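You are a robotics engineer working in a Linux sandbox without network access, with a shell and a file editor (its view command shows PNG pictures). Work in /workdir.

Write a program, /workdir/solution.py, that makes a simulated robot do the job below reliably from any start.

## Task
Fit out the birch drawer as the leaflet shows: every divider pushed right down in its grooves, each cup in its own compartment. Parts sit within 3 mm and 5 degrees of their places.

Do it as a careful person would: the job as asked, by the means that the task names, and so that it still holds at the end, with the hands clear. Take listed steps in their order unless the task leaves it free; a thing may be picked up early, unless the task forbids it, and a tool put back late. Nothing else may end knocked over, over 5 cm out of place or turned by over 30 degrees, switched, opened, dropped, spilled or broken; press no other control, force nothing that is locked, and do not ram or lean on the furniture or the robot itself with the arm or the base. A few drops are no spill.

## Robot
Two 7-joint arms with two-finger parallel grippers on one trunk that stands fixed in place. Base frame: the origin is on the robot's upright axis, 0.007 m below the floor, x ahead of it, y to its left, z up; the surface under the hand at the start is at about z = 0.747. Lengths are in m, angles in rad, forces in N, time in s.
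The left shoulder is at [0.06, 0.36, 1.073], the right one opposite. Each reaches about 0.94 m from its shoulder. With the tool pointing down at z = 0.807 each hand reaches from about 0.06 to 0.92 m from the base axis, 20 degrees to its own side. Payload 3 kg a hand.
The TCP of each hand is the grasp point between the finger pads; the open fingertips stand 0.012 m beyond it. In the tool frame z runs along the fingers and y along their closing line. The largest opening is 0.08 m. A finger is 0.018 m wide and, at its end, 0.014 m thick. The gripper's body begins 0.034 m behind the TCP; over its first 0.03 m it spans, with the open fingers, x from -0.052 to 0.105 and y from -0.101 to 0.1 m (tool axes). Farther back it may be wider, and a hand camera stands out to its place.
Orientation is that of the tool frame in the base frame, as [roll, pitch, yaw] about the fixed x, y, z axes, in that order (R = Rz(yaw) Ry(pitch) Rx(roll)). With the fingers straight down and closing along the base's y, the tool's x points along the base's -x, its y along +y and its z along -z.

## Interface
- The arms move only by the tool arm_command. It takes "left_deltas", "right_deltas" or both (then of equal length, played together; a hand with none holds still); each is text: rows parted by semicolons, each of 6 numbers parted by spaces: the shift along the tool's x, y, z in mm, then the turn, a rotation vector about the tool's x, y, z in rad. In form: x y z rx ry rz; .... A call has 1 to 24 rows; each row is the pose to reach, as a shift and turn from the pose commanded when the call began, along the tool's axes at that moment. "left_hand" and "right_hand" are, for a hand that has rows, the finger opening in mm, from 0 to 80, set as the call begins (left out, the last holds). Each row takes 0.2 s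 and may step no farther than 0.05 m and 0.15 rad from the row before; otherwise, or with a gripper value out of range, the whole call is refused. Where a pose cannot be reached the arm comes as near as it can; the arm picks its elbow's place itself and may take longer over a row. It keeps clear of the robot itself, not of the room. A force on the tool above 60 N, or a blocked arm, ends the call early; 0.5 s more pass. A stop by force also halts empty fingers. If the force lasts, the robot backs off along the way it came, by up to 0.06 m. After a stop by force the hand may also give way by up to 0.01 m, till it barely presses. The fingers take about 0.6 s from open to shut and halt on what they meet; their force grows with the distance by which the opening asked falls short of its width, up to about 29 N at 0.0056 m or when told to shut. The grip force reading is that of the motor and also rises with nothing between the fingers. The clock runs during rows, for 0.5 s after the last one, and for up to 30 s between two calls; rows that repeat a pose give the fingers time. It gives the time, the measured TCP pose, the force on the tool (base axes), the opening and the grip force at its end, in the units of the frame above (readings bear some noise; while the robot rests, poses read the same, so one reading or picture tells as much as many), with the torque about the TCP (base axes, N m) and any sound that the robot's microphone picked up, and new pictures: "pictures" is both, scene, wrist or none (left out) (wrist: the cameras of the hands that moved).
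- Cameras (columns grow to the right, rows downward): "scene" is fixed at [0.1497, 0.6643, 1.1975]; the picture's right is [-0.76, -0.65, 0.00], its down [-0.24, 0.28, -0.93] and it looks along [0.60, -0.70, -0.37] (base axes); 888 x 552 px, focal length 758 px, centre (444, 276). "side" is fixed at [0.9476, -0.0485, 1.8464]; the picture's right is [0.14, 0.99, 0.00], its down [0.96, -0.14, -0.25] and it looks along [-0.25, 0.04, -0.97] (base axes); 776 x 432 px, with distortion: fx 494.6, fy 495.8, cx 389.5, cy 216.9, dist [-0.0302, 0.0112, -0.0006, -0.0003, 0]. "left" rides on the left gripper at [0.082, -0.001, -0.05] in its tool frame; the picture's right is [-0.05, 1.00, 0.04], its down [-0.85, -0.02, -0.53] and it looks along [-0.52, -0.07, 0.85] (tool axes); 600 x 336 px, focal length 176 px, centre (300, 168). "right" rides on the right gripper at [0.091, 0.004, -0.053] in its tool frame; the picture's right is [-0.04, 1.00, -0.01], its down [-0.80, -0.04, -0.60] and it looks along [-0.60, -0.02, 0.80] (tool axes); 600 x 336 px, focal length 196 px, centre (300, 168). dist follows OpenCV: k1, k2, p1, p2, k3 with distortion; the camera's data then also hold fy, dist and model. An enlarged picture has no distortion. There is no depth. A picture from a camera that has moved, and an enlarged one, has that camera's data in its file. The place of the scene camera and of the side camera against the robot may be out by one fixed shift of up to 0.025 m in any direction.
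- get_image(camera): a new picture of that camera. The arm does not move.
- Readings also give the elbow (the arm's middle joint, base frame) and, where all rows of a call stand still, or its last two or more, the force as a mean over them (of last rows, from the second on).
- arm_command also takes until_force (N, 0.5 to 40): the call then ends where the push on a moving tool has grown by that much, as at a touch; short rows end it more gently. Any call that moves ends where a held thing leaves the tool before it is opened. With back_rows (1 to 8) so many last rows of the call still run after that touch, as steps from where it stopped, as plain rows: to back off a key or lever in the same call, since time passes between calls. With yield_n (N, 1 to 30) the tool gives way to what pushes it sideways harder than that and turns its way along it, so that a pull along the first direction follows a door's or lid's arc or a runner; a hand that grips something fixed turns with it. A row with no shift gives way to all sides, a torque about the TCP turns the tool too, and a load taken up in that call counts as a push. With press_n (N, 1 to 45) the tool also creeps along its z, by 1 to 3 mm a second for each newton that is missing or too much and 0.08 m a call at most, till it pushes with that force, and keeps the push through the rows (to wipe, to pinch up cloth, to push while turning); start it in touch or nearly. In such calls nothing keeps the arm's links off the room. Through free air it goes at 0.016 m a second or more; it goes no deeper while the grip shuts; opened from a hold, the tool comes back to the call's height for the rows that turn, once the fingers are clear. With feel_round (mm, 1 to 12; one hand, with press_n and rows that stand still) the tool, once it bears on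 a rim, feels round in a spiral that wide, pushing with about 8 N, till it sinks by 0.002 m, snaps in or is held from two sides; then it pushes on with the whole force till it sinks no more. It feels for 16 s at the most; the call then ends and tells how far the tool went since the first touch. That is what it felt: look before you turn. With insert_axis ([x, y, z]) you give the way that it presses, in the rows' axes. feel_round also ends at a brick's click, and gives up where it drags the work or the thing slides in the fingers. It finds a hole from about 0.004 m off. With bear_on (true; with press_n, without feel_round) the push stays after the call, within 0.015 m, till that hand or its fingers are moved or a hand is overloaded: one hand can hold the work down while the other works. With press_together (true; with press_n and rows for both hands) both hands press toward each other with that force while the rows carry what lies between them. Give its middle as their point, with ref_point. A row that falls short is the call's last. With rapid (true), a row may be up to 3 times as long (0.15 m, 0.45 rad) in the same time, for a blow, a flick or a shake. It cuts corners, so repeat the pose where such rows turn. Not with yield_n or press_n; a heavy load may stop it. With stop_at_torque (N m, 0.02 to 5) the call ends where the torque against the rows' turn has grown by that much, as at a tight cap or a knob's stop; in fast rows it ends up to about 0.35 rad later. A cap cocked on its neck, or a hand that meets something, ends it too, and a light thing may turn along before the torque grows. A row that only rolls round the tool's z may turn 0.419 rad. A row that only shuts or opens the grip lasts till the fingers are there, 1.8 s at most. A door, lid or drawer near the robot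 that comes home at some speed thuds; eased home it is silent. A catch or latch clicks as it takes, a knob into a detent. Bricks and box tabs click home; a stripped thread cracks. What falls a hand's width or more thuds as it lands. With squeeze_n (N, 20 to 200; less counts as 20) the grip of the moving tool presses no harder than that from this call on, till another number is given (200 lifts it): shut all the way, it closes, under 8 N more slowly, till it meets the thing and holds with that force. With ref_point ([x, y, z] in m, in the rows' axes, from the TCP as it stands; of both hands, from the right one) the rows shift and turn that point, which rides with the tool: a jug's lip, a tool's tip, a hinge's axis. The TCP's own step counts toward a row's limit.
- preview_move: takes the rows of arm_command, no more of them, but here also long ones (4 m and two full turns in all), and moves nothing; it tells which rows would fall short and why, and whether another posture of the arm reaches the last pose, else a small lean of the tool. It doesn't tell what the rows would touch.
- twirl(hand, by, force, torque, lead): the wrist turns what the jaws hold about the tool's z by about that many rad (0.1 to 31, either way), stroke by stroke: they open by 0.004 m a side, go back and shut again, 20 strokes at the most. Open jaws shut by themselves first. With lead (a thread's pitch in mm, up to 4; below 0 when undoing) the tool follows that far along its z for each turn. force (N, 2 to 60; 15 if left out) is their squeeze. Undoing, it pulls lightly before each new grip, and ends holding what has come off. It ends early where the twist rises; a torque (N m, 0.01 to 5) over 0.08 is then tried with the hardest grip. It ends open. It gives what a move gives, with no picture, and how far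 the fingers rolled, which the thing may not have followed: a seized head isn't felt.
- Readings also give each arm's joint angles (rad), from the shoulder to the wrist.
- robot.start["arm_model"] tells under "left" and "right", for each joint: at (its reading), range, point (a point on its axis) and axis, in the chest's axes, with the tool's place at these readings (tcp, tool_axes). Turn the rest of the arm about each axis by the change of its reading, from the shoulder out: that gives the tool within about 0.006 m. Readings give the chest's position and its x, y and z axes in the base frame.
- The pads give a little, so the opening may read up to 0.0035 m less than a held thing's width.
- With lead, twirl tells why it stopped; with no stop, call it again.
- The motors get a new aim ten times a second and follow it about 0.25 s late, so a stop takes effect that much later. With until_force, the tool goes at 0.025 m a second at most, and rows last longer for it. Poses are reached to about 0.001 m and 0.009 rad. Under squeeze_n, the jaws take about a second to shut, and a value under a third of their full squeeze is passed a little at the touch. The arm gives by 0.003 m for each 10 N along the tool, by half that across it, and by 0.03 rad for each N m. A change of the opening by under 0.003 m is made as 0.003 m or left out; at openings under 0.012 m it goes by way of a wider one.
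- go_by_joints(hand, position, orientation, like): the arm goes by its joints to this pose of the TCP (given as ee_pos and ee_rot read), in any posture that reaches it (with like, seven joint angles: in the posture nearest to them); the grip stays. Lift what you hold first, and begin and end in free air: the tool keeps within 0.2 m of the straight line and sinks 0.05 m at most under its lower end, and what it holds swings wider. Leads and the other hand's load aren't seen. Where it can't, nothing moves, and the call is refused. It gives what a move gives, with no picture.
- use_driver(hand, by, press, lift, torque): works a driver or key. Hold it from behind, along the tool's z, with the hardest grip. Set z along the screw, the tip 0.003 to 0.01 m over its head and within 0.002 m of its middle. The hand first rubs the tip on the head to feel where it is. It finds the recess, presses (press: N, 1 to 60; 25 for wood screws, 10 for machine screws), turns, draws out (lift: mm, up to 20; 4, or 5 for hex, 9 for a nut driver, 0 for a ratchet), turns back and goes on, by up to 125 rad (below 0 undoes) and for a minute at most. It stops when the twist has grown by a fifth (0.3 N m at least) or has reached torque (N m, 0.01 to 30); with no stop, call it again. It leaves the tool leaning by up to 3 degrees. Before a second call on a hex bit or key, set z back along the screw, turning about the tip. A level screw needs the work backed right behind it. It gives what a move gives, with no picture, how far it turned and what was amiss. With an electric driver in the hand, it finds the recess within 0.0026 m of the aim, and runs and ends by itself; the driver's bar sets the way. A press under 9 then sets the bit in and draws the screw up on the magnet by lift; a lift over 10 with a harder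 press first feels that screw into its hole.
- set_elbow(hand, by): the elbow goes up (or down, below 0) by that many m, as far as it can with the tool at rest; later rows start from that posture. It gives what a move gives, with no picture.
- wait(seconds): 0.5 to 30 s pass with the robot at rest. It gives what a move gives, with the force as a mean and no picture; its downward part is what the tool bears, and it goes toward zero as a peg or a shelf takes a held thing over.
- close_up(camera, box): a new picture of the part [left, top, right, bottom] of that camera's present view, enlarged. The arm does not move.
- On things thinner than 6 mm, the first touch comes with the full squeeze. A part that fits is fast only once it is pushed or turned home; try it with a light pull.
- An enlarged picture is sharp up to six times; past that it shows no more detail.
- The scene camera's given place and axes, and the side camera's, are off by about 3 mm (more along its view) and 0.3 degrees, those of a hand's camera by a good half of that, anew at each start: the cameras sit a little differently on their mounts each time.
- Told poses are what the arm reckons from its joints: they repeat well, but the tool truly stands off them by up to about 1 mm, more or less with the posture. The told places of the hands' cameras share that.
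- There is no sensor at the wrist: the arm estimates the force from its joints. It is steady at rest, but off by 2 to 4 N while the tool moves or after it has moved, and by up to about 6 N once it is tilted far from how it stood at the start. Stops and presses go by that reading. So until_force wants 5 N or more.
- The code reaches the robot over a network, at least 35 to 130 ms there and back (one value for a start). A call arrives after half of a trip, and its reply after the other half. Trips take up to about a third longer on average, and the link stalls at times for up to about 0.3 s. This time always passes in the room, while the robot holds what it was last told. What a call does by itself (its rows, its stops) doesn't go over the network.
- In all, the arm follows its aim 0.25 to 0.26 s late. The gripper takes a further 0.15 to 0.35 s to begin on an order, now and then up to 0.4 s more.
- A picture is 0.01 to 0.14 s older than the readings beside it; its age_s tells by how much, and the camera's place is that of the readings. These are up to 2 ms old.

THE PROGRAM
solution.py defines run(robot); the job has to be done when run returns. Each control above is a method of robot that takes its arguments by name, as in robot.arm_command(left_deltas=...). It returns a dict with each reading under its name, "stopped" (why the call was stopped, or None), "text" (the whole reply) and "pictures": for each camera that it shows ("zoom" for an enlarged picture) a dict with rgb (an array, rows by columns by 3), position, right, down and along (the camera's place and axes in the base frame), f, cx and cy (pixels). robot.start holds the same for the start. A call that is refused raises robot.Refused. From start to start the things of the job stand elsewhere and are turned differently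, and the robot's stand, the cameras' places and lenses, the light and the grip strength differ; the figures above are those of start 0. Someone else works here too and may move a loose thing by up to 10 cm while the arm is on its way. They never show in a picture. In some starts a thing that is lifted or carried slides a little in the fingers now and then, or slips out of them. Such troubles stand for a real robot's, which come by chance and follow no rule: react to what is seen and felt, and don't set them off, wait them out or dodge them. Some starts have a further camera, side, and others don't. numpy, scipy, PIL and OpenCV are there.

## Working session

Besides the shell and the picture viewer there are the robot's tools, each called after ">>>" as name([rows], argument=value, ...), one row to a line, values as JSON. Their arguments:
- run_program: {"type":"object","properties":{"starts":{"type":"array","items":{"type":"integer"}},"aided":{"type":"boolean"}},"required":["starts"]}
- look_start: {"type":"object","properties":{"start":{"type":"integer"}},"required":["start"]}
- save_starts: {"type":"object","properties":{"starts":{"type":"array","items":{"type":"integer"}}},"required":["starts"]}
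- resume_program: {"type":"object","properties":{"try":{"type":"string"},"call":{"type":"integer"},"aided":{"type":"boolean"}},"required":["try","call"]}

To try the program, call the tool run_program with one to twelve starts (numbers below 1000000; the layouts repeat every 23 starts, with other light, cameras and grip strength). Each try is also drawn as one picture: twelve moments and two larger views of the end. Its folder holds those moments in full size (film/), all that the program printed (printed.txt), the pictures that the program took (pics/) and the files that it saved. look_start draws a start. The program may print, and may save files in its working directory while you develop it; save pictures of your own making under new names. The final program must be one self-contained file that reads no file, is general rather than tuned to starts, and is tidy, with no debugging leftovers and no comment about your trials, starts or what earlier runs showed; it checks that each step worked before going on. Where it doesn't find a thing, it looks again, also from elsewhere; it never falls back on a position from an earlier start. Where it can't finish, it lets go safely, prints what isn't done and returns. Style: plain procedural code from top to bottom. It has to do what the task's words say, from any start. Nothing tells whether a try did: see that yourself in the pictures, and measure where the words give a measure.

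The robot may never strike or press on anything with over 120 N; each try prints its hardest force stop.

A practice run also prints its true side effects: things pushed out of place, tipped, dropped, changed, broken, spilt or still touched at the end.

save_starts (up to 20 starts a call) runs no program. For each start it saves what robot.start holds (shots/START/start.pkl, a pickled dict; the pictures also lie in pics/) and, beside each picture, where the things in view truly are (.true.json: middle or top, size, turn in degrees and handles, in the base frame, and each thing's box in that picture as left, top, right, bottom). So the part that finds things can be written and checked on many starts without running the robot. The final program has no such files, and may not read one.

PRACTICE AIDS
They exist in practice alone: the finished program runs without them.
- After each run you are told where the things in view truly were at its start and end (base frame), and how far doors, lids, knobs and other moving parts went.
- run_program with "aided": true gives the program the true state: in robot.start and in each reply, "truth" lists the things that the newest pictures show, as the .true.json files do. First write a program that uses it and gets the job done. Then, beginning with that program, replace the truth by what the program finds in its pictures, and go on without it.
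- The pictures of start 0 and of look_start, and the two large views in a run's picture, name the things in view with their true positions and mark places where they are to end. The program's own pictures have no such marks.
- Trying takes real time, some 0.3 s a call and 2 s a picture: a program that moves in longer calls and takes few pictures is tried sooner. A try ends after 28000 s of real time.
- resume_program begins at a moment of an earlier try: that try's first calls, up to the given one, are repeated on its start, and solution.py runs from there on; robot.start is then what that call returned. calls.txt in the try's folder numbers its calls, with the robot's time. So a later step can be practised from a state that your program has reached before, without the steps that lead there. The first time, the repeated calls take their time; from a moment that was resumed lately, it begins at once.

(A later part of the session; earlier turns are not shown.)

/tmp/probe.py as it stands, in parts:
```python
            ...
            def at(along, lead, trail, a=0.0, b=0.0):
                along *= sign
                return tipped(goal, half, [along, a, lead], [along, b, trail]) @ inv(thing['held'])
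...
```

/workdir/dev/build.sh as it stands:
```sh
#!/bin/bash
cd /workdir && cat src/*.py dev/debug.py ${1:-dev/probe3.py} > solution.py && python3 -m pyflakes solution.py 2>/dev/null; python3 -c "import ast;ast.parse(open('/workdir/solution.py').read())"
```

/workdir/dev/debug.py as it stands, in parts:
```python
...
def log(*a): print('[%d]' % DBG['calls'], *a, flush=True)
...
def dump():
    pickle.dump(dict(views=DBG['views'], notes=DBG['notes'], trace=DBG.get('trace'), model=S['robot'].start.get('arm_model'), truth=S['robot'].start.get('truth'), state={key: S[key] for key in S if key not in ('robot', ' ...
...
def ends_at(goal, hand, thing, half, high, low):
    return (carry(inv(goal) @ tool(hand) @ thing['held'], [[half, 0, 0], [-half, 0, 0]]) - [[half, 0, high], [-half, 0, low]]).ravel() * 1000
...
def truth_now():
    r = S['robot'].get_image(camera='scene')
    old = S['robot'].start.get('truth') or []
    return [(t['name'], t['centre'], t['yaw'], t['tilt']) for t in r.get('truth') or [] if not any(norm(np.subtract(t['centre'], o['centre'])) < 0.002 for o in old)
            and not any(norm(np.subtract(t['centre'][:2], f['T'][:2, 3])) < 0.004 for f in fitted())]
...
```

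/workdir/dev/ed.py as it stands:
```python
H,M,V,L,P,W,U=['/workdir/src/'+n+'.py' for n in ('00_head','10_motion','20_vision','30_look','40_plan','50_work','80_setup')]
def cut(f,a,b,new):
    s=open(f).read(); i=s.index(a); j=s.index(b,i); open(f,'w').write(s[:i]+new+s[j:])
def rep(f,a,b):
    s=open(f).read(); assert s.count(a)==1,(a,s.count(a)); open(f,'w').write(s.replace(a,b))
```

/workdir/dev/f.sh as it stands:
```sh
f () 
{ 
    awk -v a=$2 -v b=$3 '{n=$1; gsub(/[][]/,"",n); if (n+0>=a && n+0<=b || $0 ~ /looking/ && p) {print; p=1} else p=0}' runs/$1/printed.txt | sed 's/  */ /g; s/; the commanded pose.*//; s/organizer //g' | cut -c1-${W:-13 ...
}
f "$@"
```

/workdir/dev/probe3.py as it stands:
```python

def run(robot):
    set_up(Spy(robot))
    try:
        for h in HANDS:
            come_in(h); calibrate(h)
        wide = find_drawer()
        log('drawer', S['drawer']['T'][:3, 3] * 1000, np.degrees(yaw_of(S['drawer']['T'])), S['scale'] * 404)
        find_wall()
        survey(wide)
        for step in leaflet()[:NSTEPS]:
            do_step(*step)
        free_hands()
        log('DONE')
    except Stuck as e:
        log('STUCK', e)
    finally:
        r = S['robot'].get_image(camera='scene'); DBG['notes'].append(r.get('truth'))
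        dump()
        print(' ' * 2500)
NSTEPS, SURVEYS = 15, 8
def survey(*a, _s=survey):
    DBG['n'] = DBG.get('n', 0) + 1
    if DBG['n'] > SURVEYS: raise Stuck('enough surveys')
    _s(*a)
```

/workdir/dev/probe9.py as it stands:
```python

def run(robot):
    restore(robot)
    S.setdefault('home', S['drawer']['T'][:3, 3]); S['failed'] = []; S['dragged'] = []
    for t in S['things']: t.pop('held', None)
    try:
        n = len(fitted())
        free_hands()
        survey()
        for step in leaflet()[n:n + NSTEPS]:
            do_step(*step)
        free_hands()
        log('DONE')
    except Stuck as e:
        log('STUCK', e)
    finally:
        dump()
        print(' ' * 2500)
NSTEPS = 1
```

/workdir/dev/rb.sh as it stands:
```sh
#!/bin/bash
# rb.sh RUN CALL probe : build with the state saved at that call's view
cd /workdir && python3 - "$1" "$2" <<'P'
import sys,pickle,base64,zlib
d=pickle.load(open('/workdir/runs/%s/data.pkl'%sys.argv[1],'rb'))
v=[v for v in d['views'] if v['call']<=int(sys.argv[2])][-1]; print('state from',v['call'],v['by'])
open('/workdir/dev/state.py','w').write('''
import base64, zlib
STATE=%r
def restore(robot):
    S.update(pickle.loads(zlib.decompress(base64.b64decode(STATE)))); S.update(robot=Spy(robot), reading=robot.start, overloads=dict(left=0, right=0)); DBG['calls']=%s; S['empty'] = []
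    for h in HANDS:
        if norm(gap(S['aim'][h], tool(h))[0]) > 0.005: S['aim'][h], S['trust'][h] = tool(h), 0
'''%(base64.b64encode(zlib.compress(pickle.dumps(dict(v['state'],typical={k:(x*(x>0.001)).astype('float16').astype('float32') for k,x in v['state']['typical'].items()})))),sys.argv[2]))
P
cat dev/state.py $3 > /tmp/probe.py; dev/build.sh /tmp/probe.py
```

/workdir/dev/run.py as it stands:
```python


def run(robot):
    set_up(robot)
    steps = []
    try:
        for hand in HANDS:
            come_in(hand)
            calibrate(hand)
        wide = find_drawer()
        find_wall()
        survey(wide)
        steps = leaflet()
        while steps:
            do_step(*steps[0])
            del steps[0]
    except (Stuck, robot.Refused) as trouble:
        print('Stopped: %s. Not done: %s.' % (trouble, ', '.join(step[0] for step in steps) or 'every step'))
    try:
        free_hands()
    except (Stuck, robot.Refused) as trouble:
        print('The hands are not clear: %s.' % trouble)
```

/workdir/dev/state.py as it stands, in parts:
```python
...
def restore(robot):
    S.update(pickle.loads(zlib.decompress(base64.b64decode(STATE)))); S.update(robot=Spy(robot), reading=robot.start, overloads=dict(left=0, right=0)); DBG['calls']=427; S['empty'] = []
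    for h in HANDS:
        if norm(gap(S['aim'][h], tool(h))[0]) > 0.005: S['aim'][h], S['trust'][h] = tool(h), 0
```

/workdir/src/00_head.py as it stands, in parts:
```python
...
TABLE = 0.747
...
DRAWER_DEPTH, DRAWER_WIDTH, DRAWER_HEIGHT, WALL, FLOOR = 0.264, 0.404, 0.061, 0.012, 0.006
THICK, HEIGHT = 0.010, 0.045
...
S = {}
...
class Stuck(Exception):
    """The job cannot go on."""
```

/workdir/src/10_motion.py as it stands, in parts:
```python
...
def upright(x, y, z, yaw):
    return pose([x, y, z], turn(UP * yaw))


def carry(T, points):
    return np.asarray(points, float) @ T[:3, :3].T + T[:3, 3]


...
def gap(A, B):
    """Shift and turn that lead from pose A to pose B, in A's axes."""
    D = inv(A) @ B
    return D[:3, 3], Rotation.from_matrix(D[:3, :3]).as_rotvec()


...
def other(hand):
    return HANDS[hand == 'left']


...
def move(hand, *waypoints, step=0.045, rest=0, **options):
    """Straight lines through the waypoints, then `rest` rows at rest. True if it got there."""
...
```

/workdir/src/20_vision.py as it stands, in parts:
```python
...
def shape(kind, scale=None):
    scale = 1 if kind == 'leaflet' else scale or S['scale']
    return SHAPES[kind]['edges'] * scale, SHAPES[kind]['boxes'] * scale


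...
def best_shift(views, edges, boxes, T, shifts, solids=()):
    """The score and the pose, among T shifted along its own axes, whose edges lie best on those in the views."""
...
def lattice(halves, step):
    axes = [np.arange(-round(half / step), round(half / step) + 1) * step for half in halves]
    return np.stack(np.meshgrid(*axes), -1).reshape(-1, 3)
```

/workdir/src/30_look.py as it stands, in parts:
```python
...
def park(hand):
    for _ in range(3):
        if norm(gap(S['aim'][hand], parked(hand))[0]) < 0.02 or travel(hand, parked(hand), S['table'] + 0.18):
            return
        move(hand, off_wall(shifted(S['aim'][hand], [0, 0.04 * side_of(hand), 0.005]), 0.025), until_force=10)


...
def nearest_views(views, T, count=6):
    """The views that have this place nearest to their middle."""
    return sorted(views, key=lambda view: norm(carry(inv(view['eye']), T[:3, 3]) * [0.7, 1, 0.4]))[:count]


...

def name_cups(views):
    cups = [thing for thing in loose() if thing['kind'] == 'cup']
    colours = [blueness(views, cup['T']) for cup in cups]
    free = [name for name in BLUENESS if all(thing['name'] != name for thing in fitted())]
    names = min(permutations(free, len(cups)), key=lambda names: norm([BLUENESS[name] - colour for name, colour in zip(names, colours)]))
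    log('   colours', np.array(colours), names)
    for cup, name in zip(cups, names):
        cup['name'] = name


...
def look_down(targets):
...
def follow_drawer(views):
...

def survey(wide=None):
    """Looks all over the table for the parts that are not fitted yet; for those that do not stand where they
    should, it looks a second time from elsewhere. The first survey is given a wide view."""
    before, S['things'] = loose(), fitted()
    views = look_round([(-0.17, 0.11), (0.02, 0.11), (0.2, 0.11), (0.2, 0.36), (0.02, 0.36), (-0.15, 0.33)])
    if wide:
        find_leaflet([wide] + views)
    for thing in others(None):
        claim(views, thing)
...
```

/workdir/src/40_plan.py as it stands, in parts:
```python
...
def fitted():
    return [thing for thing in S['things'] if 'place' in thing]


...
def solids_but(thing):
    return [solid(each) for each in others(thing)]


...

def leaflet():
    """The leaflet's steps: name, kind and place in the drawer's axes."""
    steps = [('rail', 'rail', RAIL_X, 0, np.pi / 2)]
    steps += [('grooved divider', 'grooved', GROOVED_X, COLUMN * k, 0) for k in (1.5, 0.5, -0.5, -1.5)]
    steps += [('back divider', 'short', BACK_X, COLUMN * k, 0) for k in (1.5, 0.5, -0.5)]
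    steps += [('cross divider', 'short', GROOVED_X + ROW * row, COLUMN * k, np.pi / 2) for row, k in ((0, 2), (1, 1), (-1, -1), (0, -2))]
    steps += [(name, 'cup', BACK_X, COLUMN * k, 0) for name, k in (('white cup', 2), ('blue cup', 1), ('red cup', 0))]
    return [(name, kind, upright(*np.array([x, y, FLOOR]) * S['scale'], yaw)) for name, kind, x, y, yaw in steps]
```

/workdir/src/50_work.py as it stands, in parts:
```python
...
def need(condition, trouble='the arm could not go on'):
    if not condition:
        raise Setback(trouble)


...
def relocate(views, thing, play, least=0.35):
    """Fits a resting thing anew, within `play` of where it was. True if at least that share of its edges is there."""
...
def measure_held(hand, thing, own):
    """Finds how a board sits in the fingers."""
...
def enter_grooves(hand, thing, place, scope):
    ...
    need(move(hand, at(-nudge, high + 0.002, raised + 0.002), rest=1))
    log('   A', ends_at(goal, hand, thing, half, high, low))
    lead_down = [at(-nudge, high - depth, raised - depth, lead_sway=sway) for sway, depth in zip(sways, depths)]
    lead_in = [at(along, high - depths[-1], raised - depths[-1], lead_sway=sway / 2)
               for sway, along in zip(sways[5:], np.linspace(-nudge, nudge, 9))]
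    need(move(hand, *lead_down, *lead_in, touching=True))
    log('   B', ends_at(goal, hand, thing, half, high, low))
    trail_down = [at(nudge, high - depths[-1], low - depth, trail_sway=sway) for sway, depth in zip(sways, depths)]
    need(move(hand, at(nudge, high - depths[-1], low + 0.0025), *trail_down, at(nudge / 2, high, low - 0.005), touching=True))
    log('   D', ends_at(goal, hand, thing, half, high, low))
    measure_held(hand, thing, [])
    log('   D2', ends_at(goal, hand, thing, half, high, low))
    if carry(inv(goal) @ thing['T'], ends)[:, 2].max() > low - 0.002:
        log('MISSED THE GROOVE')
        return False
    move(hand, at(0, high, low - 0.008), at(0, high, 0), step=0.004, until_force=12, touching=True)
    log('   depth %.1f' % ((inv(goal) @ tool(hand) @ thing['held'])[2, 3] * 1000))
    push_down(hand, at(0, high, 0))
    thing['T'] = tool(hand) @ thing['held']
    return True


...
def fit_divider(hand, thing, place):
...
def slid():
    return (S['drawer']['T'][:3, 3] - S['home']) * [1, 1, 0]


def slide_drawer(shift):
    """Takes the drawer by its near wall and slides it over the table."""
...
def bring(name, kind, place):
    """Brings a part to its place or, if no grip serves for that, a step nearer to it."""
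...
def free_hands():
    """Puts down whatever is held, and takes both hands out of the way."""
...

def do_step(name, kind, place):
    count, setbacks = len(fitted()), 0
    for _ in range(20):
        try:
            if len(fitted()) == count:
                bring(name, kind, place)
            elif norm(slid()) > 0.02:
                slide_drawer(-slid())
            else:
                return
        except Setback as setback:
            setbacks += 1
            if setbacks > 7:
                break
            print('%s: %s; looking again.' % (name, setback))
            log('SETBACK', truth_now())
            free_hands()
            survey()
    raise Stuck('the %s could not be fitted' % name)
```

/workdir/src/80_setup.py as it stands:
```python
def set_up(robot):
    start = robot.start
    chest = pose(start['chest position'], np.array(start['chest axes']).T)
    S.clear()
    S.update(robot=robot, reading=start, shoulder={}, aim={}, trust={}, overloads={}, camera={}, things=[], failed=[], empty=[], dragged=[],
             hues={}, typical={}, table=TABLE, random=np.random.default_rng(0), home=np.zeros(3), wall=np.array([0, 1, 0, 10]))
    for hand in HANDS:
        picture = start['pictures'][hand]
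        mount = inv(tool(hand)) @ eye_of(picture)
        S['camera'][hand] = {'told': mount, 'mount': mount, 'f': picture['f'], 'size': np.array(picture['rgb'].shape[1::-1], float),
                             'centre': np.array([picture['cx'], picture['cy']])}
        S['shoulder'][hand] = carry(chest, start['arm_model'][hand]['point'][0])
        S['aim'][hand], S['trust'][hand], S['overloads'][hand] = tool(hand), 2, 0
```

```bash
cd /workdir; cat > /tmp/e1.py <<'E'
exec(open('/workdir/dev/ed.py').read())
rep(W,"""    need(move(hand, at(nudge, high - depths[-1], low + 0.0025), *trail_down, at(nudge / 2, high, low - 0.005), touching=True))
    log('   D', ends_at(goal, hand, thing, half, high, low))
    measure_held(hand, thing, [])
    log('   D2', ends_at(goal, hand, thing, half, high, low))
    if carry(inv(goal) @ thing['T'], ends)[:, 2].max() > low - 0.002:
        log('MISSED THE GROOVE')
        return False
""","""    need(move(hand, at(nudge, high - depths[-1], low + 0.0025), *trail_down, touching=True))
    # A tight groove stops a board just under its mouth; a second, firmer push tells that from a miss.
    for push in (0.005, 0.01):
        need(move(hand, at(nudge / 2, high, low - push), step=0.004, touching=True))
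        log('   D', ends_at(goal, hand, thing, half, high, low), S['reading'][hand + '_force'])
        measure_held(hand, thing, [])
        log('   D2', ends_at(goal, hand, thing, half, high, low))
        sunk = low - carry(inv(goal) @ thing['T'], ends)[:, 2].max()
        if not 0.0007 < sunk < 0.002:
            break
    if sunk < 0.0013:
        log('MISSED THE GROOVE')
        move(hand, *(at(sway, high - depth, low - depth) for sway, depth in zip(sways / scope, depths[::-1])), touching=True)
        return False
""")
rep(L,'''def survey(wide=None):''','''def all_seated(views):
    """Counts as loose again whatever was fitted but does not show its top in its place. True if there is no such thing."""
    things = fitted()
    for thing in things:
        (edges, boxes), T = shape(thing['kind']), thing['T']
        top = edges[(edges[..., 2] > HEIGHT / 2).all(1)]
        score = best_shift(nearest_views(views, T), top, boxes, T, lattice([0.0018, 0.0018, 0], 0.0006), solids_but(thing))[0]
        log('   seated', thing['name'], '%.2f' % score)
        if score < 0.15:
            del thing['place']
    return len(fitted()) == len(things)


def survey(wide=None):''')
rep(L,'''    name_cups(views)
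''','''    name_cups(views)
    if not all_seated(views):
        survey()
''')
rep(P,'''def leaflet():
    """The leaflet's steps: name, kind and place in the drawer's axes."""''','''def open_steps():
    """The leaflet's steps that are still to do: name, kind and place in the drawer's axes."""''')
rep(P,'''    return [(name, kind, upright(*np.array([x, y, FLOOR]) * S['scale'], yaw)) for name, kind, x, y, yaw in steps]
''','''    steps = [(name, kind, upright(*np.array([x, y, FLOOR]) * S['scale'], yaw)) for name, kind, x, y, yaw in steps]
    return [step for step in steps if all(norm((thing['place'] - step[2])[:3, 3]) > 0.01 for thing in fitted())]
''')
s=open(W).read(); i=s.index('def do_step(')
open(W,'w').write(s[:i]+'''def do_step():
    """Fits the next part, puts the drawer back if it had to be moved for that, and after the last part looks the work over."""
    count, setbacks, name = len(fitted()), 0, open_steps()[0][0]
    for _ in range(20):
        try:
            if len(fitted()) <= count:
                bring(*open_steps()[0])
            elif norm(slid()) > 0.02:
                slide_drawer(-slid())
            elif open_steps():
                return
            else:
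                return look_over()
        except Setback as setback:
            setbacks += 1
            if setbacks > 7:
                break
            print('%s: %s; looking again.' % (name, setback))
            log('SETBACK', truth_now())
            free_hands()
            survey()
    raise Stuck('the %s could not be fitted' % name)
''')
rep(W,'''def do_step():''','''def look_over():
    free_hands()
    views = look_down([S['drawer']['T'][:2, 3] + (x, y) for y in (0.11, -0.11) for x in (-0.17, 0.02)])
    follow_drawer(views)
    need(all_seated(views), 'a part has left its place')


def do_step():''')
rep(U,"table=TABLE,","table=TABLE, scale=1,")
rep('/workdir/dev/run.py','''        steps = leaflet()
        while steps:
            do_step(*steps[0])
            del steps[0]
''','''        while open_steps():
            do_step()
''')
rep('/workdir/dev/run.py',"    steps = []\n","")
rep('/workdir/dev/run.py',"', '.join(step[0] for step in steps) or 'every step'","', '.join(step[0] for step in open_steps()) or 'the last check'")
rep('/workdir/dev/probe3.py','''        for step in leaflet()[:NSTEPS]:
            do_step(*step)
''','''        for step in open_steps()[:NSTEPS]:
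            do_step()
''')
rep('/workdir/dev/probe9.py','''        for step in leaflet()[n:n + NSTEPS]:
            do_step(*step)
''','''        for step in open_steps()[:NSTEPS]:
            do_step()
''')
E
python3 /tmp/e1.py; grep -l "leaflet()" dev/*.py; ls -d runs/*/ | wc -l; for r in runs/*/; do if [ -f $r/data.pkl ]; then n=$(grep -c "SETBACK\|DROP" $r/printed.txt); [ $n -gt 0 ] && echo -n "$(basename $r):$n "; fi; done; ls -t dev | head -20; df -h /workdir | tail -1
```

```text
dev/c9.py
dev/c9b.py
dev/cupdrop.py
dev/cupin.py
dev/farcup.py
dev/probe10.py
dev/probe12.py
dev/probe15.py
dev/probe16.py
dev/probe5.py
dev/probe8.py
dev/t11.py
dev/t27.py
dev/t9.py
228
016_start49:1 016_start57:9 018_start69:3 018_start70:2 018_start71:4 018_start72:4 018_start73:1 018_start74:1 018_start75:2 018_start76:2 018_start77:3 018_start78:1 018_start79:1 018_start80:3 019_start100:1 019_start102:14 019_start103:1 019_start92:3 019_start97:12 036_start120:1 036_start122:1 036_start123:3 036_start124:1 036_start126:7 038_start49:1 039_start78:1 042_start138:14 042_start139:13 042_start140:19 042_start141:8 042_start142:19 042_start149:17 043_start140:6 043_start141:4 044_start162:4 044_start163:4 044_start168:4 044_start170:4 044_start171:8 044_start172:4 046_start189:7 047_start184:2 047_start186:1 047_start190:1 047_start191:2 047_start192:1 047_start194:1 048_start207:1 048_start208:1 048_start209:2 048_start210:1 048_start211:1 049_start212:7 049_start213:7 049_start214:6 049_start215:10 049_start216:8 049_start217:7 050_start218:7 050_start230:6 050_start231:7 050_start232:6 050_start233:6 050_start234:10 055_start253:3 055_start258:1 055_start259:1 055_start261:6 055_start262:8 055_start263:1 055_start264:2 056_start276:14 056_start279:7 056_start282:7 056_start283:6 056_start284:8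 056_start285:7 061_start288:4 061_start289:8 061_start290:4 061_start291:5 061_start292:4 061_start293:4 061_start294:4 061_start295:10 062_start289:4 064_start301:4 064_start308:4 064_start309:1 064_start311:1 probe9.py
probe3.py
run.py
a4.png
c10.py
c9b.py
c9.py
state.py
probe16.py
probe15.py
c8.py
a3.png
c7.py
a2.png
a1.png
c6.py
found_061_start294_443.pkl
found_061_start290_624.pkl
found_061_start289_468.pkl
found_061_start291_641.pkl
/dev/vda        252G   16G   66G  20% /
```

```bash
cd /workdir; cat dev/probe16.py; cat dev/probe15.py; bash dev/f.sh 064_start309 415 470 | cut -c1-140 | head -60
```

```text
def run(robot):
    restore(robot)
    try:
        thing = [t for t in S['things'] if 'held' in t][0]; hand = thing['hand']
        place = leaflet()[len(fitted())][2]
        if (S['drawer']['T'] @ place)[:3, 0] @ thing['T'][:3, 0] < 0: place = place @ upright(0, 0, 0, np.pi)
        base = place
        for row, sign in ((0, 1), (0, -1), (1, 1), (2, 1)):
            place = shifted(base, [-row * ROW * S['scale'], 0, 0])
            measure_held(hand, thing, hover(hand, thing, place))
            half = LENGTH['short'] / 2 * S['scale']
            ends = np.array([[half, 0, 0], [-half, 0, 0]])
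            (front, high), (back, _) = seats('short', place)
            goal = S['drawer']['T'] @ place
            goal = tipped(goal, half, *(carry(inv(goal), [front, back]) - ends))
            log('seat', mm(S['drawer']['T'] @ place, goal), goal[:3, 0], goal[:3, 1])
            half *= sign
            def at(along, lead, trail, a=0.0, b=0.0):
                along *= sign
                return tipped(goal, half, [along, a, lead], [along, b, trail]) @ inv(thing['held'])
            for along, lat in [(-0.3, l) for l in (0, 0.6, -0.6, 1.2, -1.2, 1.8, -1.8, 2.4, -2.4, 3, -3, 7)]:
                a, l = along / 1000, lat / 1000
                move(hand, at(a, high + 0.002, high + 0.009, l, l), rest=1)
                e0 = ends_at(goal, hand, thing, half, high, high); f0 = np.array(S['reading'][hand + '_force'])
                move(hand, at(a, high - 0.0045, high + 0.0025, l, l), step=0.001, touching=True)
                log(sign, along, lat, e0[:3], ends_at(goal, hand, thing, half, high, high)[:3], S['reading'][hand + '_force'] - f0)
                move(hand, at(a, high + 0.002, high + 0.009, l, l), step=0.003, touching=True)
        measure_held(hand, thing, hover(hand, thing, place))
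    finally:
        dump()
        print(' ' * 2500)

def run(robot):
    restore(robot)
    try:
        thing = [t for t in S['things'] if 'held' in t][0]; hand = thing['hand']
        place = leaflet()[len(fitted())][2]
        if (S['drawer']['T'] @ place)[:3, 0] @ thing['T'][:3, 0] < 0: place = place @ upright(0, 0, 0, np.pi)
        for sign in (1, -1):
            measure_held(hand, thing, hover(hand, thing, place))
            half = LENGTH['short'] / 2 * S['scale']
            ends = np.array([[half, 0, 0], [-half, 0, 0]])
            (front, high), (back, _) = seats('short', place)
            goal = S['drawer']['T'] @ place
            goal = tipped(goal, half, *(carry(inv(goal), [front, back]) - ends))
            log('seat', mm(S['drawer']['T'] @ place, goal), goal[:3, 0], goal[:3, 1])
            half *= sign
            def at(along, lead, trail, a=0.0, b=0.0):
                along *= sign
                return tipped(goal, half, [along, a, lead], [along, b, trail]) @ inv(thing['held'])
            for along, lat in [(-1.4, l) for l in (0, 1, -1, 2, -2, 3.5, -3.5)] + [(a, 0) for a in (-3, -2.2, -0.6, 0.4, 1.4, 2.5)]:
                a, l = along / 1000, lat / 1000
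                move(hand, at(a, high + 0.002, high + 0.009, l, l), rest=1)
                e0 = ends_at(goal, hand, thing, half, high, high); f0 = np.array(S['reading'][hand + '_force'])
                move(hand, at(a, high - 0.0045, high + 0.0025, l, l), step=0.001, touching=True)
                log(sign, along, lat, e0[:3], ends_at(goal, hand, thing, half, high, high)[:3], S['reading'][hand + '_force'] - f0)
                move(hand, at(a, high + 0.002, high + 0.009, l, l), step=0.003, touching=True)
        measure_held(hand, thing, hover(hand, thing, place))
    finally:
        dump()
        print(' ' * 2500)
[415] felt 0 0.4
[417] cross divider direct right cost 0.4 span 10 [ 0. 0. 35.47] pitch -0.00 roll 0.00
[420] relocate short [ 0.94 -0.79 -0. 0. -0. -12.6 ] 0.88
[422] shut 0.0102 34.5
[426] drawer [-0.39 0.15 -0.16 0.59 0.87 -0.51] 0.96
[427] register [ 1.09 -1.08 -0.4 0.73 0.44 -0.32]
[427] part [-0.93 -0.08 0.45 0.2 -4.46 2.31] 0.69
[427] seat [-0.41 -1.22 -0. 0. -0. -0.86] span 0.3
[428] A [-1.33 0.87 0.83 -1.09 0.71 6.71]
[429] B [ 0.27 -0.12 -2.73 0.56 -0.36 3.74]
[430] D [ 1.01 -0.56 -3.03 1.01 -0.72 -2.82]
[431] register [ 2.7 -1.19 -1.19 -1. -2.07 -3.86]
[431] part [-0.47 -0. 0.7 -0. 8.74 0. ] 0.93
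[431] D2 [ 0.55 -0.56 -2.65 0.55 -0.72 -1.8 ]
[431] MISSED THE GROOVE
[434] drawer [-0.14 -0.01 0.03 0.44 -0.27 0.67] 0.97
[435] register [ 1.19 -1.08 -0.46 0.82 0.61 -0.18]
[435] part [ 0.22 -0.03 0.27 -0. 1.73 -0.68] 0.68
[435] seat [ 0.77 -1.23 -0. -0. -0. -1.8 ] span 0.2
[436] A [-1.42 -0.1 2.21 -1.18 -0.23 8.08]
[437] B [-0.29 -0.31 -2.69 0. -0.52 3.84]
[438] D [ 0.65 -0.11 -2.7 0.65 -0.09 -2.58]
[439] register [ 1.18 -0.92 -0.49 0.4 0.55 -0.35]
[439] part [ 0.11 -0. 0.02 -0. 5.94 0. ] 0.78
[439] D2 [ 0.76 -0.11 -2.9 0.76 -0.09 -2.34]
[440] REPLY stopped in row 4 (right hand): the force on the tool changed by as much as was asked
[440] depth 41.3
[450] pushed 9 [ -1.7 -1.09 -0.02 5.62 -17.33 -1.8 ] [-18.9, -9.1, 43.2]
[454] register [ 0.35 -1.18 0.27 0.66 1.73 -0. ]
[454] part [-2.51 -0. 1.41 -0. 52.38 0. ] 0.79
[454] proud [-0.23 2.65]
[460] pushed 3 [ 0.29 -0.99 -0.45 6.59 -3. 0.6 ] [-17.6, -13.1, 39.6]
[461] felt -0.02212942967324956 0.6
[465] pushed 0 [-0.11 -0.43 -0.31 -1.59 -2. -0.41] [-4.6, -3.6, 8.3]
[466] felt 0.02212942967324956 0.4
[470] pushed 0 [ 0.15 -0.52 -0.53 -1.59 -2. -1.41] [-4.1, -4.0, 6.6]
```

```bash
cd /workdir; cat > dev/probe17.py <<'E'

def run(robot):
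    restore(robot)
    S['failed'] = []; S['dragged'] = []
    try:
        thing = [t for t in S['things'] if 'held' in t][0]; hand = thing['hand']
        place = open_steps()[0][2]
        if (S['drawer']['T'] @ place)[:3, 0] @ thing['T'][:3, 0] < 0: place = place @ upright(0, 0, 0, np.pi)
        fit_divider(hand, thing, place)
        park(other(hand))
        while open_steps():
            do_step()
        free_hands()
        log('DONE')
    except Stuck as e:
        log('STUCK', e)
    finally:
        dump()
        print(' ' * 2500)
E
bash dev/rb.sh 064_start309 427 dev/probe17.py
```

```text
state from 427 side_views
```

>>> resume_program(try="064_start309", call=427, aided=true)

```text
start 309: the program ran to its end; ended at 2945 s after 1157 calls; force stops 0; side effects: org rail is still touched; picture: runs/068_start309/film.png
truly, at the start (base frame, m): birch drawer middle [0.646, -0.02, 0.763], turned -95.0 degrees; long drawer rail middle [0.874, 0.018, 0.761], turned 95.0 degrees; grooved divider middle [0.713, 0.383, 0.761], turned 179.0 degrees; grooved divider middle [0.712, 0.338, 0.761], turned 179.0 degrees; grooved divider middle [0.711, 0.292, 0.761], turned 179.0 degrees; grooved divider middle [0.71, 0.247, 0.761], turned 179.0 degrees; short divider middle [0.44, -0.302, 0.761], turned -94.0 degrees; short divider middle [0.482, -0.305, 0.761], turned -94.0 degrees; short divider middle [0.524, -0.3, 0.761], turned -93.0 degrees; short divider middle [0.566, -0.31, 0.761], turned -94.0 degrees; short divider middle [0.608, -0.319, 0.761], turned -92.0 degrees; short divider middle [0.651, -0.316, 0.761], turned -94.0 degrees; short divider middle [0.693, -0.318, 0.761], turned -94.0 degrees; white organizer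 cup middle [0.785, -0.329, 0.764], turned -82.0 degrees; blue organizer cup middle [0.788, -0.404, 0.764], turned -5.0 degrees; red organizer cup middle [0.679, -0.471, 0.764], turned -61.0 degrees
truly, at the end (base frame, m): birch drawer middle [0.662, -0.045, 0.763], turned -98.0 degrees; long drawer rail middle [0.709, -0.049, 0.816], turned 82.0 degrees; grooved divider middle [0.609, -0.151, 0.761], turned 176.0 degrees; grooved divider middle [0.617, -0.073, 0.761], turned 176.0 degrees; grooved divider middle [0.627, -0.003, 0.761], turned 170.0 degrees; grooved divider middle [0.638, 0.075, 0.761], turned 171.0 degrees; short divider middle [0.758, 0.05, 0.761], turned 178.0 degrees; short divider middle [0.746, -0.024, 0.761], turned 145.0 degrees; short divider middle [0.732, -0.113, 0.743], turned 165.0 degrees; short divider middle [0.644, 0.117, 0.761], turned -97.0 degrees; short divider middle [0.672, 0.03, 0.762], turned -98.0 degrees; short divider middle [0.573, -0.108, 0.761], turned -96.0 degrees; short divider middle [0.604, -0.193, 0.761], turned -102.0 degrees; white organizer cup middle [0.746, 0.087, 0.77], turned -23.0 degrees; blue organizer cup middle [0.756, 0.016, 0.77], turned 99.0 degrees; red organizer cup middle [0.428, -0.497, 0.761], turned -147.0 degrees
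```

```bash
cd /workdir; W=150 bash dev/f.sh 068_start309 427 720 | grep -v "register\|seated\|found" | head -150
```

```text
[430] drawer [ 0.02 -0.13 0.1 0.17 -0.27 0.59] 0.97
[431] part [-0.99 -0.07 0.45 -0.17 -3.99 2.6 ] 0.71
[431] seat [-0.49 -1.25 -0. 0. -0. -2.06] span 0.1
[432] A [-1.18 0.39 1.77 -0.93 0.16 7.77]
[433] B [ 0.6 0.03 -3. 0.84 -0.12 2.93]
[435] D [ 1.1 -0.26 -3.08 1.1 -0.49 -3.19] [-2.9, -2.2, 3.5]
[436] part [-0.41 -0. 0.62 -0. 12.41 0. ] 0.95
[436] D2 [ 0.68 -0.26 -2.92 0.69 -0.49 -2.12]
[437] REPLY stopped in row 4 (right hand): the force on the tool changed by as much as was asked
[437] depth 40.5
[447] pushed 9 [ -2.46 -1.47 0.18 13.01 -10.13 -1.09] [-15.3, -5.3, 38.6]
[451] part [ 0.88 -0. 0.6 -0. -8.06 0. ] 0.94
[451] proud [ 1.13 -0.06]
[454] pushed 0 [-0.85 -0.27 -1.08 3.59 -3. -1.48] [-4.7, -1.9, 10.5]
[455] felt 0 1.3
[457] cross divider direct right cost 0.4 span 10 [ 0. 0. 35.47] pitch -0.00 roll 0.00
[459] relocate short [ 0.78 0.03 -0. 0. -0. 6.08] 0.96
[461] shut 0.0102 34.1
[465] drawer [ 0.17 0.33 0.12 -0.89 -1.83 -0.94] 0.93
[466] part [-0.08 -0.1 1.62 0.4 4.04 0.97] 0.83
[466] seat [ 0.36 -1.03 -0. -0. -0. -1.63] span 0.3
[467] A [-1.46 -0.53 2.18 -1.22 -0.54 8.12]
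[468] B [-0.52 -0.75 -2.49 -0.25 -0.39 3.82]
[470] D [ 0.37 -0.51 -2.79 0.37 -0.59 -2.52] [-3.3, -2.2, 5.0]
[471] part [-0.75 -0. 0.11 -0. 13.2 0. ] 0.71
[471] D2 [-0.38 -0.51 -3.16 -0.37 -0.59 -1.92]
[472] D [ 0.53 -0.88 -4.26 0.53 -0.73 -4.05] [-4.6, -3.2, 12.4]
[473] part [ 0.05 -0. 0.01 -0. -1.89 -0. ] 0.71
[473] D2 [ 0.58 -0.88 -4.18 0.58 -0.73 -4.11]
[474] REPLY stopped in row 4 (right hand): the force on the tool changed by as much as was asked
[474] depth 40.5
[483] pushed 8 [-1.72 -0.87 1.6 10.64 -1.06 2. ] [-11.8, -2.8, 41.4]
[487] part [ 0.5 -0. 1.7 0. -1.77 0. ] 0.99
[487] proud [0.16 0.1 ]
[489] REPLY stopped in row 9 (right hand): the force on the tool changed by as much as was asked
[490] pushed 0 [-0.4 -0.3 -0.59 5.61 3.98 -6.44] [-4.8, -3.6, 9.6]
[491] felt 0 0.4
[493] untwist left [ 0.09 -0.16 0.77 2.76 -0.14 0.12 0.49] [ 0.54 -0.12 0.25 2.74 -0.49 0.15 0.74] [-0.26 0.18 -0.91 4.69 0.98 -5.17]
[494] cross divider direct right cost 0.5 span 10 [ 0. 0. 35.47] pitch -0.00 roll 0.00
[496] relocate short [ 0.62 0.42 -0. -0. -0. 0.87] 0.99
[498] shut 0.0102 33.7
[502] drawer [-0.22 -0.63 -0.21 1.59 -0.42 1.06] 0.98
[503] part [-0.46 -0.11 1.9 0.35 1.23 1. ] 0.80
[503] seat [ 0.26 -0.55 -0. -0. 0. -15. ] span 0.5
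[504] A [ 1.18 -0.01 1.92 1.18 -0.13 12.37]
[505] B [-1.31 -0.51 -3.83 -1.31 -0.48 6.32]
[507] D [ -0.86 -0.17 -14.79 -0.86 -0.44 -4.72] [-1.7, -2.0, -2.1]
[508] part [-0.21 -0. -0.37 -0. 4.37 -0. ] 0.80
[508] D2 [ -1.08 -0.17 -15. -1.08 -0.44 -5.25]
[509] REPLY stopped in row 10 (right hand): the force on the tool changed by as much as was asked
[509] depth 10.9
[514] pushed 4 [ -1.32 -0.94 0.52 6.25 -10.21 -0.3 ] [-17.9, -5.6, 45.5]
[518] part [ 0.3 -0. 0.79 -0. 11.38 0. ] 0.87
[518] proud [0.2 0.36]
[520] REPLY stopped in row 9 (right hand): the force on the tool changed by as much as was asked
[521] pushed 0 [-0.37 -0.38 -1.17 1.59 -2. 0.64] [-3.8, -1.2, 8.4]
[522] felt 0 1.0
[524] white cup relay right cost 0.0 span 4 [ 0. 27.69 60.63] pitch -0.00 roll 0.00
[527] relocate cup [ 0.14 -0.12 0. -0. -0. -0. ] 0.61
[529] shut 0.0043 20.5
[534] down [-1.41 0.32 -0.85 5.59 2.01 4.8 ]
[537] relocate cup [ 1.85 1.14 0. -0. -0. 0. ] 0.90
[538] white cup direct left cost 0.0 span 4 [-27.69 0. 60.63] pitch -0.00 roll 0.00
[542] relocate cup [ 0.42 0.67 0. -0. -0. 0. ] 0.86
[544] shut 0.0043 20.4
[547] drawer [ 0.61 -2.5 -0.54 -1.18 -1.36 -1.45] 0.93
[547] part [ -2.05 -0.6 -4.71 -15.58 17.64 -2.35] 0.92
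[549] cup [-0.06 -0.48 -0.7 2.27 -0.39 2.67]
[552] relocate cup [-0.88 5.89 0.02 -0. -0. 0. ] 0.45
[553] REPLY stopped in row 1 (left hand): the force on the tool changed by as much as was asked
[555] relocate cup [-3.27 -4.09 0. -0. -0. 0. ] 0.93
[557] drawer [ 0.22 -0.01 0.01 1.06 0.83 0.29] 0.92
[557] relocate cup [-3.43 -4.24 -0.01 -0. -0. 0. ] 0.96
[557] cup off [ 2.57 -4.7 ]
[557] white cup direct left cost 0.0 span 4 [-27.69 0. 60.63] pitch -0.00 roll 0.00
[559] relocate cup [ 0.35 0.34 0.08 -0.01 -0.05 -0. ] 0.93
[561] shut 0.0046 20.1
[564] drawer [-0.15 0.16 -0.32 -1.26 -1.89 -1.25] 0.92
[564] part [ -1.85 -0.93 0.58 -10.73 14.24 -1.4 ] 0.97
[566] cup [ 0.07 -0.66 -1.19 0.91 1.57 0.5 ]
[569] relocate cup [-0.18 -0.11 0.03 -0. -0.02 0. ] 0.85
[571] drawer [ 0.06 -0.2 0.25 0.55 1.34 0.98] 0.92
[571] relocate cup [-0.71 -0.14 0.01 -0. -0. 0. ] 0.94
[571] cup off [-0.02 -0.61]
[571] blue cup direct right cost 0.4 span 4 [ 0. 27.69 60.63] pitch -0.00 roll 0.00
[574] relocate cup [-0.19 0.2 0. -0. -0. -0. ] 0.62
[576] shut 0.0043 20.5
[580] drawer [-0.47 1.08 0.41 -0.21 5.17 1.78] 0.97
[580] part [ 1.47 1.47 -0.1 10.04 -10.09 3.82] 0.94
[582] cup [-0.47 0.14 -0.58 3.28 -0.31 -0.71]
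[585] relocate cup [ 0.02 0.41 0. -0. -0. 0. ] 0.88
[587] drawer [-0.03 0.2 -0.06 0.73 -0.97 -0.19] 0.97
[587] relocate cup [ 0.03 0.45 0. -0. -0. 0. ] 0.97
[587] cup off [-0.44 -0.22]
[587] red cup direct right cost 0.0 span 4 [ 7.17 26.74 60.63] pitch 0.00 roll 0.00
[590] relocate cup [-0.25 0.33 0. -0. -0. -0. ] 0.76
[592] shut 0.0043 20.1
[595] REPLY stopped in row 5 (right hand): the held thing left the tool
red cup: the arm could not go on; looking again.
[596] SETBACK [('red cup', [0.59, -0.399, 0.761], -153.0, 89)]
[626] follow [ 0.19 -0.62 -0.18 -0.85 -1.12 -2.04]
[663] follow [ 0.13 0.76 0. -0. 0. 0.48]
[663] hollow 101.38869741026197 0
[663] colours [-0.28] ('red cup',)
[691] follow [-0.15 -0.73 -0. 0. -0. -0.79]
```

View /workdir/runs/068_start309/film.png

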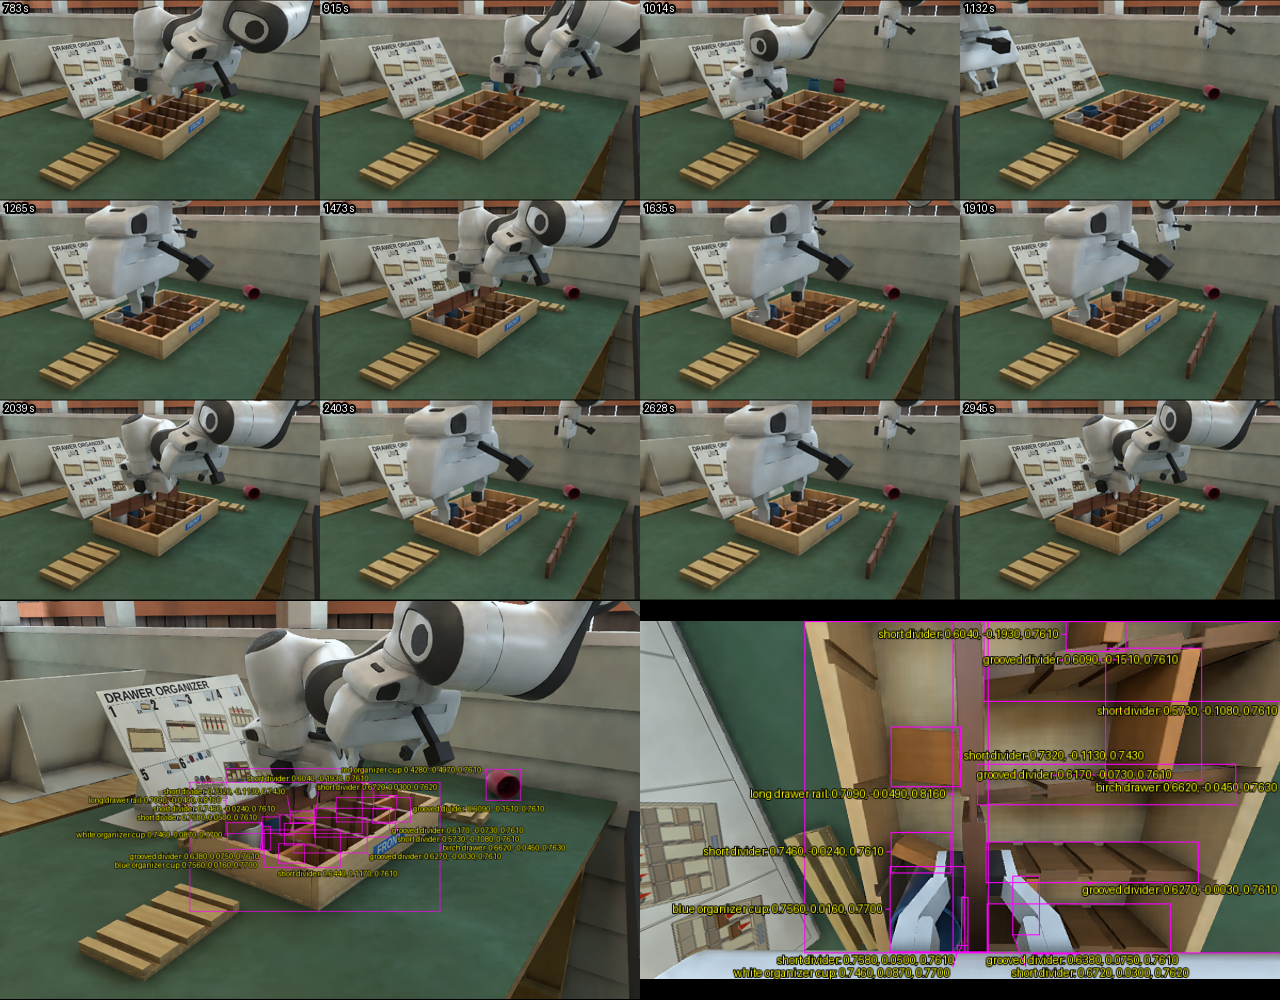

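```bash
cd /workdir; W=150 bash dev/f.sh 068_start309 660 790 | grep -v "register" | head -90
```

```text
[663] follow [ 0.13 0.76 0. -0. 0. 0.48]
[663] hollow 101.38869741026197 0
[663] found cup 0.36 [ 446.11 -522.77 759.71] -149 88 [-18.11 25.77]
[663] colours [-0.28] ('red cup',)
[663] seated rail 0.05
[663] seated grooved 0.07
[663] seated grooved 0.09
[663] seated grooved 0.15
[663] seated grooved 0.08
[663] seated short 0.17
[663] seated short 0.15
[663] seated short 0.33
[663] seated short 0.37
[663] seated short 0.08
[663] seated short 0.08
[663] seated short 0.11
[663] seated white cup 0.16
[663] seated blue cup 0.15
[691] follow [-0.15 -0.73 -0. 0. -0. -0.79]
[691] found grooved 0.27 [607.34 -56.93 737.38] 175 0 [-0.34 -0.07]
[691] found cup 0.32 [743. 46.82 737.38] 99 0 [-0. 0.18]
[728] follow [ 0.19 0.52 0. -0. 0. 0.28]
[728] found rail 0.20 [701.35 -25.89 737.97] -96 6 [-5.35 -0.11]
[728] hollow 121.97782690769486 0
[728] found cup 0.36 [ 445.7 -522.24 760.97] -148 88 [-17.7 25.24]
[728] colours [ 0.24 -0.24] ('blue cup', 'red cup')
[728] seated short 0.19
[728] seated short 0.15
[728] seated short 0.38
[728] seated short 0.39
[728] seated white cup 0.18
[756] follow [-0.1 -0.69 -0. 0. -0. -0. ]
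[756] found grooved 0.26 [607.5 -57.07 737.38] 175 0 [-0.5 0.07]
[756] found short 0.22 [626.05 138.31 737.38] 85 0 [-0.05 -0.31]
[756] found cup 0.32 [743.16 47. 737.38] 99 0 [-0.16 -0. ]
```

```bash
cd /workdir; cat > /tmp/e2.py <<'E'
exec(open('/workdir/dev/ed.py').read())
cut(L,'def all_seated(views):','def survey(wide=None):','')
rep(L,'''    if not all_seated(views):
        survey()
''','')
cut(W,'def look_over():','def do_step():','''def look_over():
    """Counts as loose again whatever is no longer seen in its place. True if there is no such thing."""
    free_hands()
    views = look_down([S['drawer']['T'][:2, 3] + (x, y) for y in (0.11, -0.11) for x in (-0.17, 0.02)])
    follow_drawer(views)
    for thing in fitted():
        (edges, boxes), T = shape(thing['kind']), thing['T']
        if thing['kind'] == 'cup':
            there = relocate(views, thing, 0.006) and norm(gap(T, thing['T'])[0]) < 0.0025
        else:
            top = edges[(edges[..., 2] > 0).all(1)]
            score = best_shift(views, top, boxes, T, lattice([0.0018, 0.0018, 0], 0.0006), solids_but(thing))[0]
            log('   seated', thing['name'], '%.2f' % score)
            there = score > 0.15
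        if not there:
            del thing['place']
    return not open_steps()


''')
rep(W,'''            elif open_steps():
                return
            else:
                return look_over()
''','''            elif open_steps() or look_over():
                return
''')
E
python3 /tmp/e2.py; bash dev/rb.sh 064_start309 427 dev/probe17.py
```

```text
state from 427 side_views
```

>>> resume_program(try="064_start309", call=427, aided=true)

```text
start 309: the program ran to its end; ended at 1255 s after 267 calls; force stops 0; side effects: none; picture: runs/069_start309/film.png
truly, at the start (base frame, m): birch drawer middle [0.646, -0.02, 0.763], turned -95.0 degrees; long drawer rail middle [0.874, 0.018, 0.761], turned 95.0 degrees; grooved divider middle [0.713, 0.383, 0.761], turned 179.0 degrees; grooved divider middle [0.712, 0.338, 0.761], turned 179.0 degrees; grooved divider middle [0.711, 0.292, 0.761], turned 179.0 degrees; grooved divider middle [0.71, 0.247, 0.761], turned 179.0 degrees; short divider middle [0.44, -0.302, 0.761], turned -94.0 degrees; short divider middle [0.482, -0.305, 0.761], turned -94.0 degrees; short divider middle [0.524, -0.3, 0.761], turned -93.0 degrees; short divider middle [0.566, -0.31, 0.761], turned -94.0 degrees; short divider middle [0.608, -0.319, 0.761], turned -92.0 degrees; short divider middle [0.651, -0.316, 0.761], turned -94.0 degrees; short divider middle [0.693, -0.318, 0.761], turned -94.0 degrees; white organizer cup middle [0.785, -0.329, 0.764], turned -82.0 degrees; blue organizer cup middle [0.788, -0.404, 0.764], turned -5.0 degrees; red organizer cup middle [0.679, -0.471, 0.764], turned -61.0 degrees
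truly, at the end (base frame, m): birch drawer middle [0.65, -0.02, 0.763], turned -96.0 degrees; long drawer rail middle [0.697, -0.024, 0.761], turned 84.0 degrees; grooved divider middle [0.6, -0.133, 0.761], turned 175.0 degrees; grooved divider middle [0.608, -0.055, 0.761], turned 174.0 degrees; grooved divider middle [0.616, 0.023, 0.761], turned 175.0 degrees; grooved divider middle [0.624, 0.102, 0.761], turned 175.0 degrees; short divider middle [0.748, 0.089, 0.761], turned 174.0 degrees; short divider middle [0.74, 0.01, 0.761], turned 174.0 degrees; short divider middle [0.732, -0.068, 0.761], turned 174.0 degrees; short divider middle [0.627, 0.14, 0.761], turned -95.0 degrees; short divider middle [0.66, 0.06, 0.761], turned -96.0 degrees; short divider middle [0.564, -0.089, 0.761], turned -96.0 degrees; short divider middle [0.596, -0.171, 0.761], turned -97.0 degrees; white organizer cup middle [0.751, 0.127, 0.77], turned -8.0 degrees; blue organizer cup middle [0.745, 0.048, 0.77], turned 109.0 degrees; red organizer cup middle [0.736, -0.029, 0.77], turned -20.0 degrees
```

```bash
cd /workdir; grep -E "D2|MISS|SETBACK|cup off|DONE|STUCK" runs/069_start309/printed.txt | sed 's/  */ /g' | cut -c1-120; grep -A16 "follow" runs/069_start309/printed.txt | tail -18 | sed 's/  */ /g'; cat dev/c10.py
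```

```text
[436] D2 [-0.22 -0.31 -4.88 -0.21 -0.1 -3.8 ]
[465] D2 [-0.12 -0.63 -3.03 -0.11 -0.51 -2.11]
[530] D2 [ -0. 0.38 -15.15 -0.01 0.17 -4.57]
[568] SETBACK [('birch drawer', [0.65, -0.02, 0.763], -96.0, 0), ('white organizer cup', [0.437, 0.065, 0.764], -29.0, 0
[649] cup off [-0.55 -0.48]
[665] cup off [ 1.16 -0.72]
[682] cup off [-0.3 -0.21]
[694] DONE
--
[693] follow [ 0.28 -0.21 -0.38 -0.22 -0.24 -1.37]
[693] seated rail 0.55
[693] seated grooved 0.43
[693] seated grooved 0.46
[693] seated grooved 0.58
[693] seated grooved 0.38
[693] seated short 0.65
[693] seated short 0.66
[693] seated short 0.69
[693] seated short 0.73
[693] seated short 0.60
[693] seated short 0.57
[693] seated short 0.57
[693] relocate cup [-1.57 -0.46 0. -0. 0. 0. ] 0.78
[693] relocate cup [-0.66 0.37 0. 0. -0. -0. ] 0.94
[693] relocate cup [ 1.02 -0.64 0. 0. 0. 0. ] 0.75
[694] DONE
exec(open('/workdir/dev/resurvey.py').read().split("if __name__")[0])
d=loadrun('064_start308')
_ev=evidence
def evidence(views,kind,T):
    e=_ev(views,kind,T)
    if kind=='short' and T[0,3]<0.45 and e>0.05: print(len(views),T[:3,3]*1000,np.degrees(np.arccos(T[2,2])).round(),round(e,3))
    return e
views,truth=replay(d,511)
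print([(t['centre'],t['yaw'],t['tilt']) for t in truth if t['centre'][0]<0.45])
th=[t for t in loose() if t['T'][0,3]<0.45][0]
ims=[]
for v in nearest_views(views,th['T']):
    u,w=project(v,centre('short',th['T'])).astype(int); im=np.pad(draw(v,[(*shape('short'),th['T'])],2),((200,200),(200,200),(0,0)))
    ims.append(im[max(2*w+50,0):2*w+350,max(2*u+20,0):2*u+380]) if -50<w<400 and -50<u<650 else 0
mont(ims,'/workdir/dev/a4.png',3,1.2)
```

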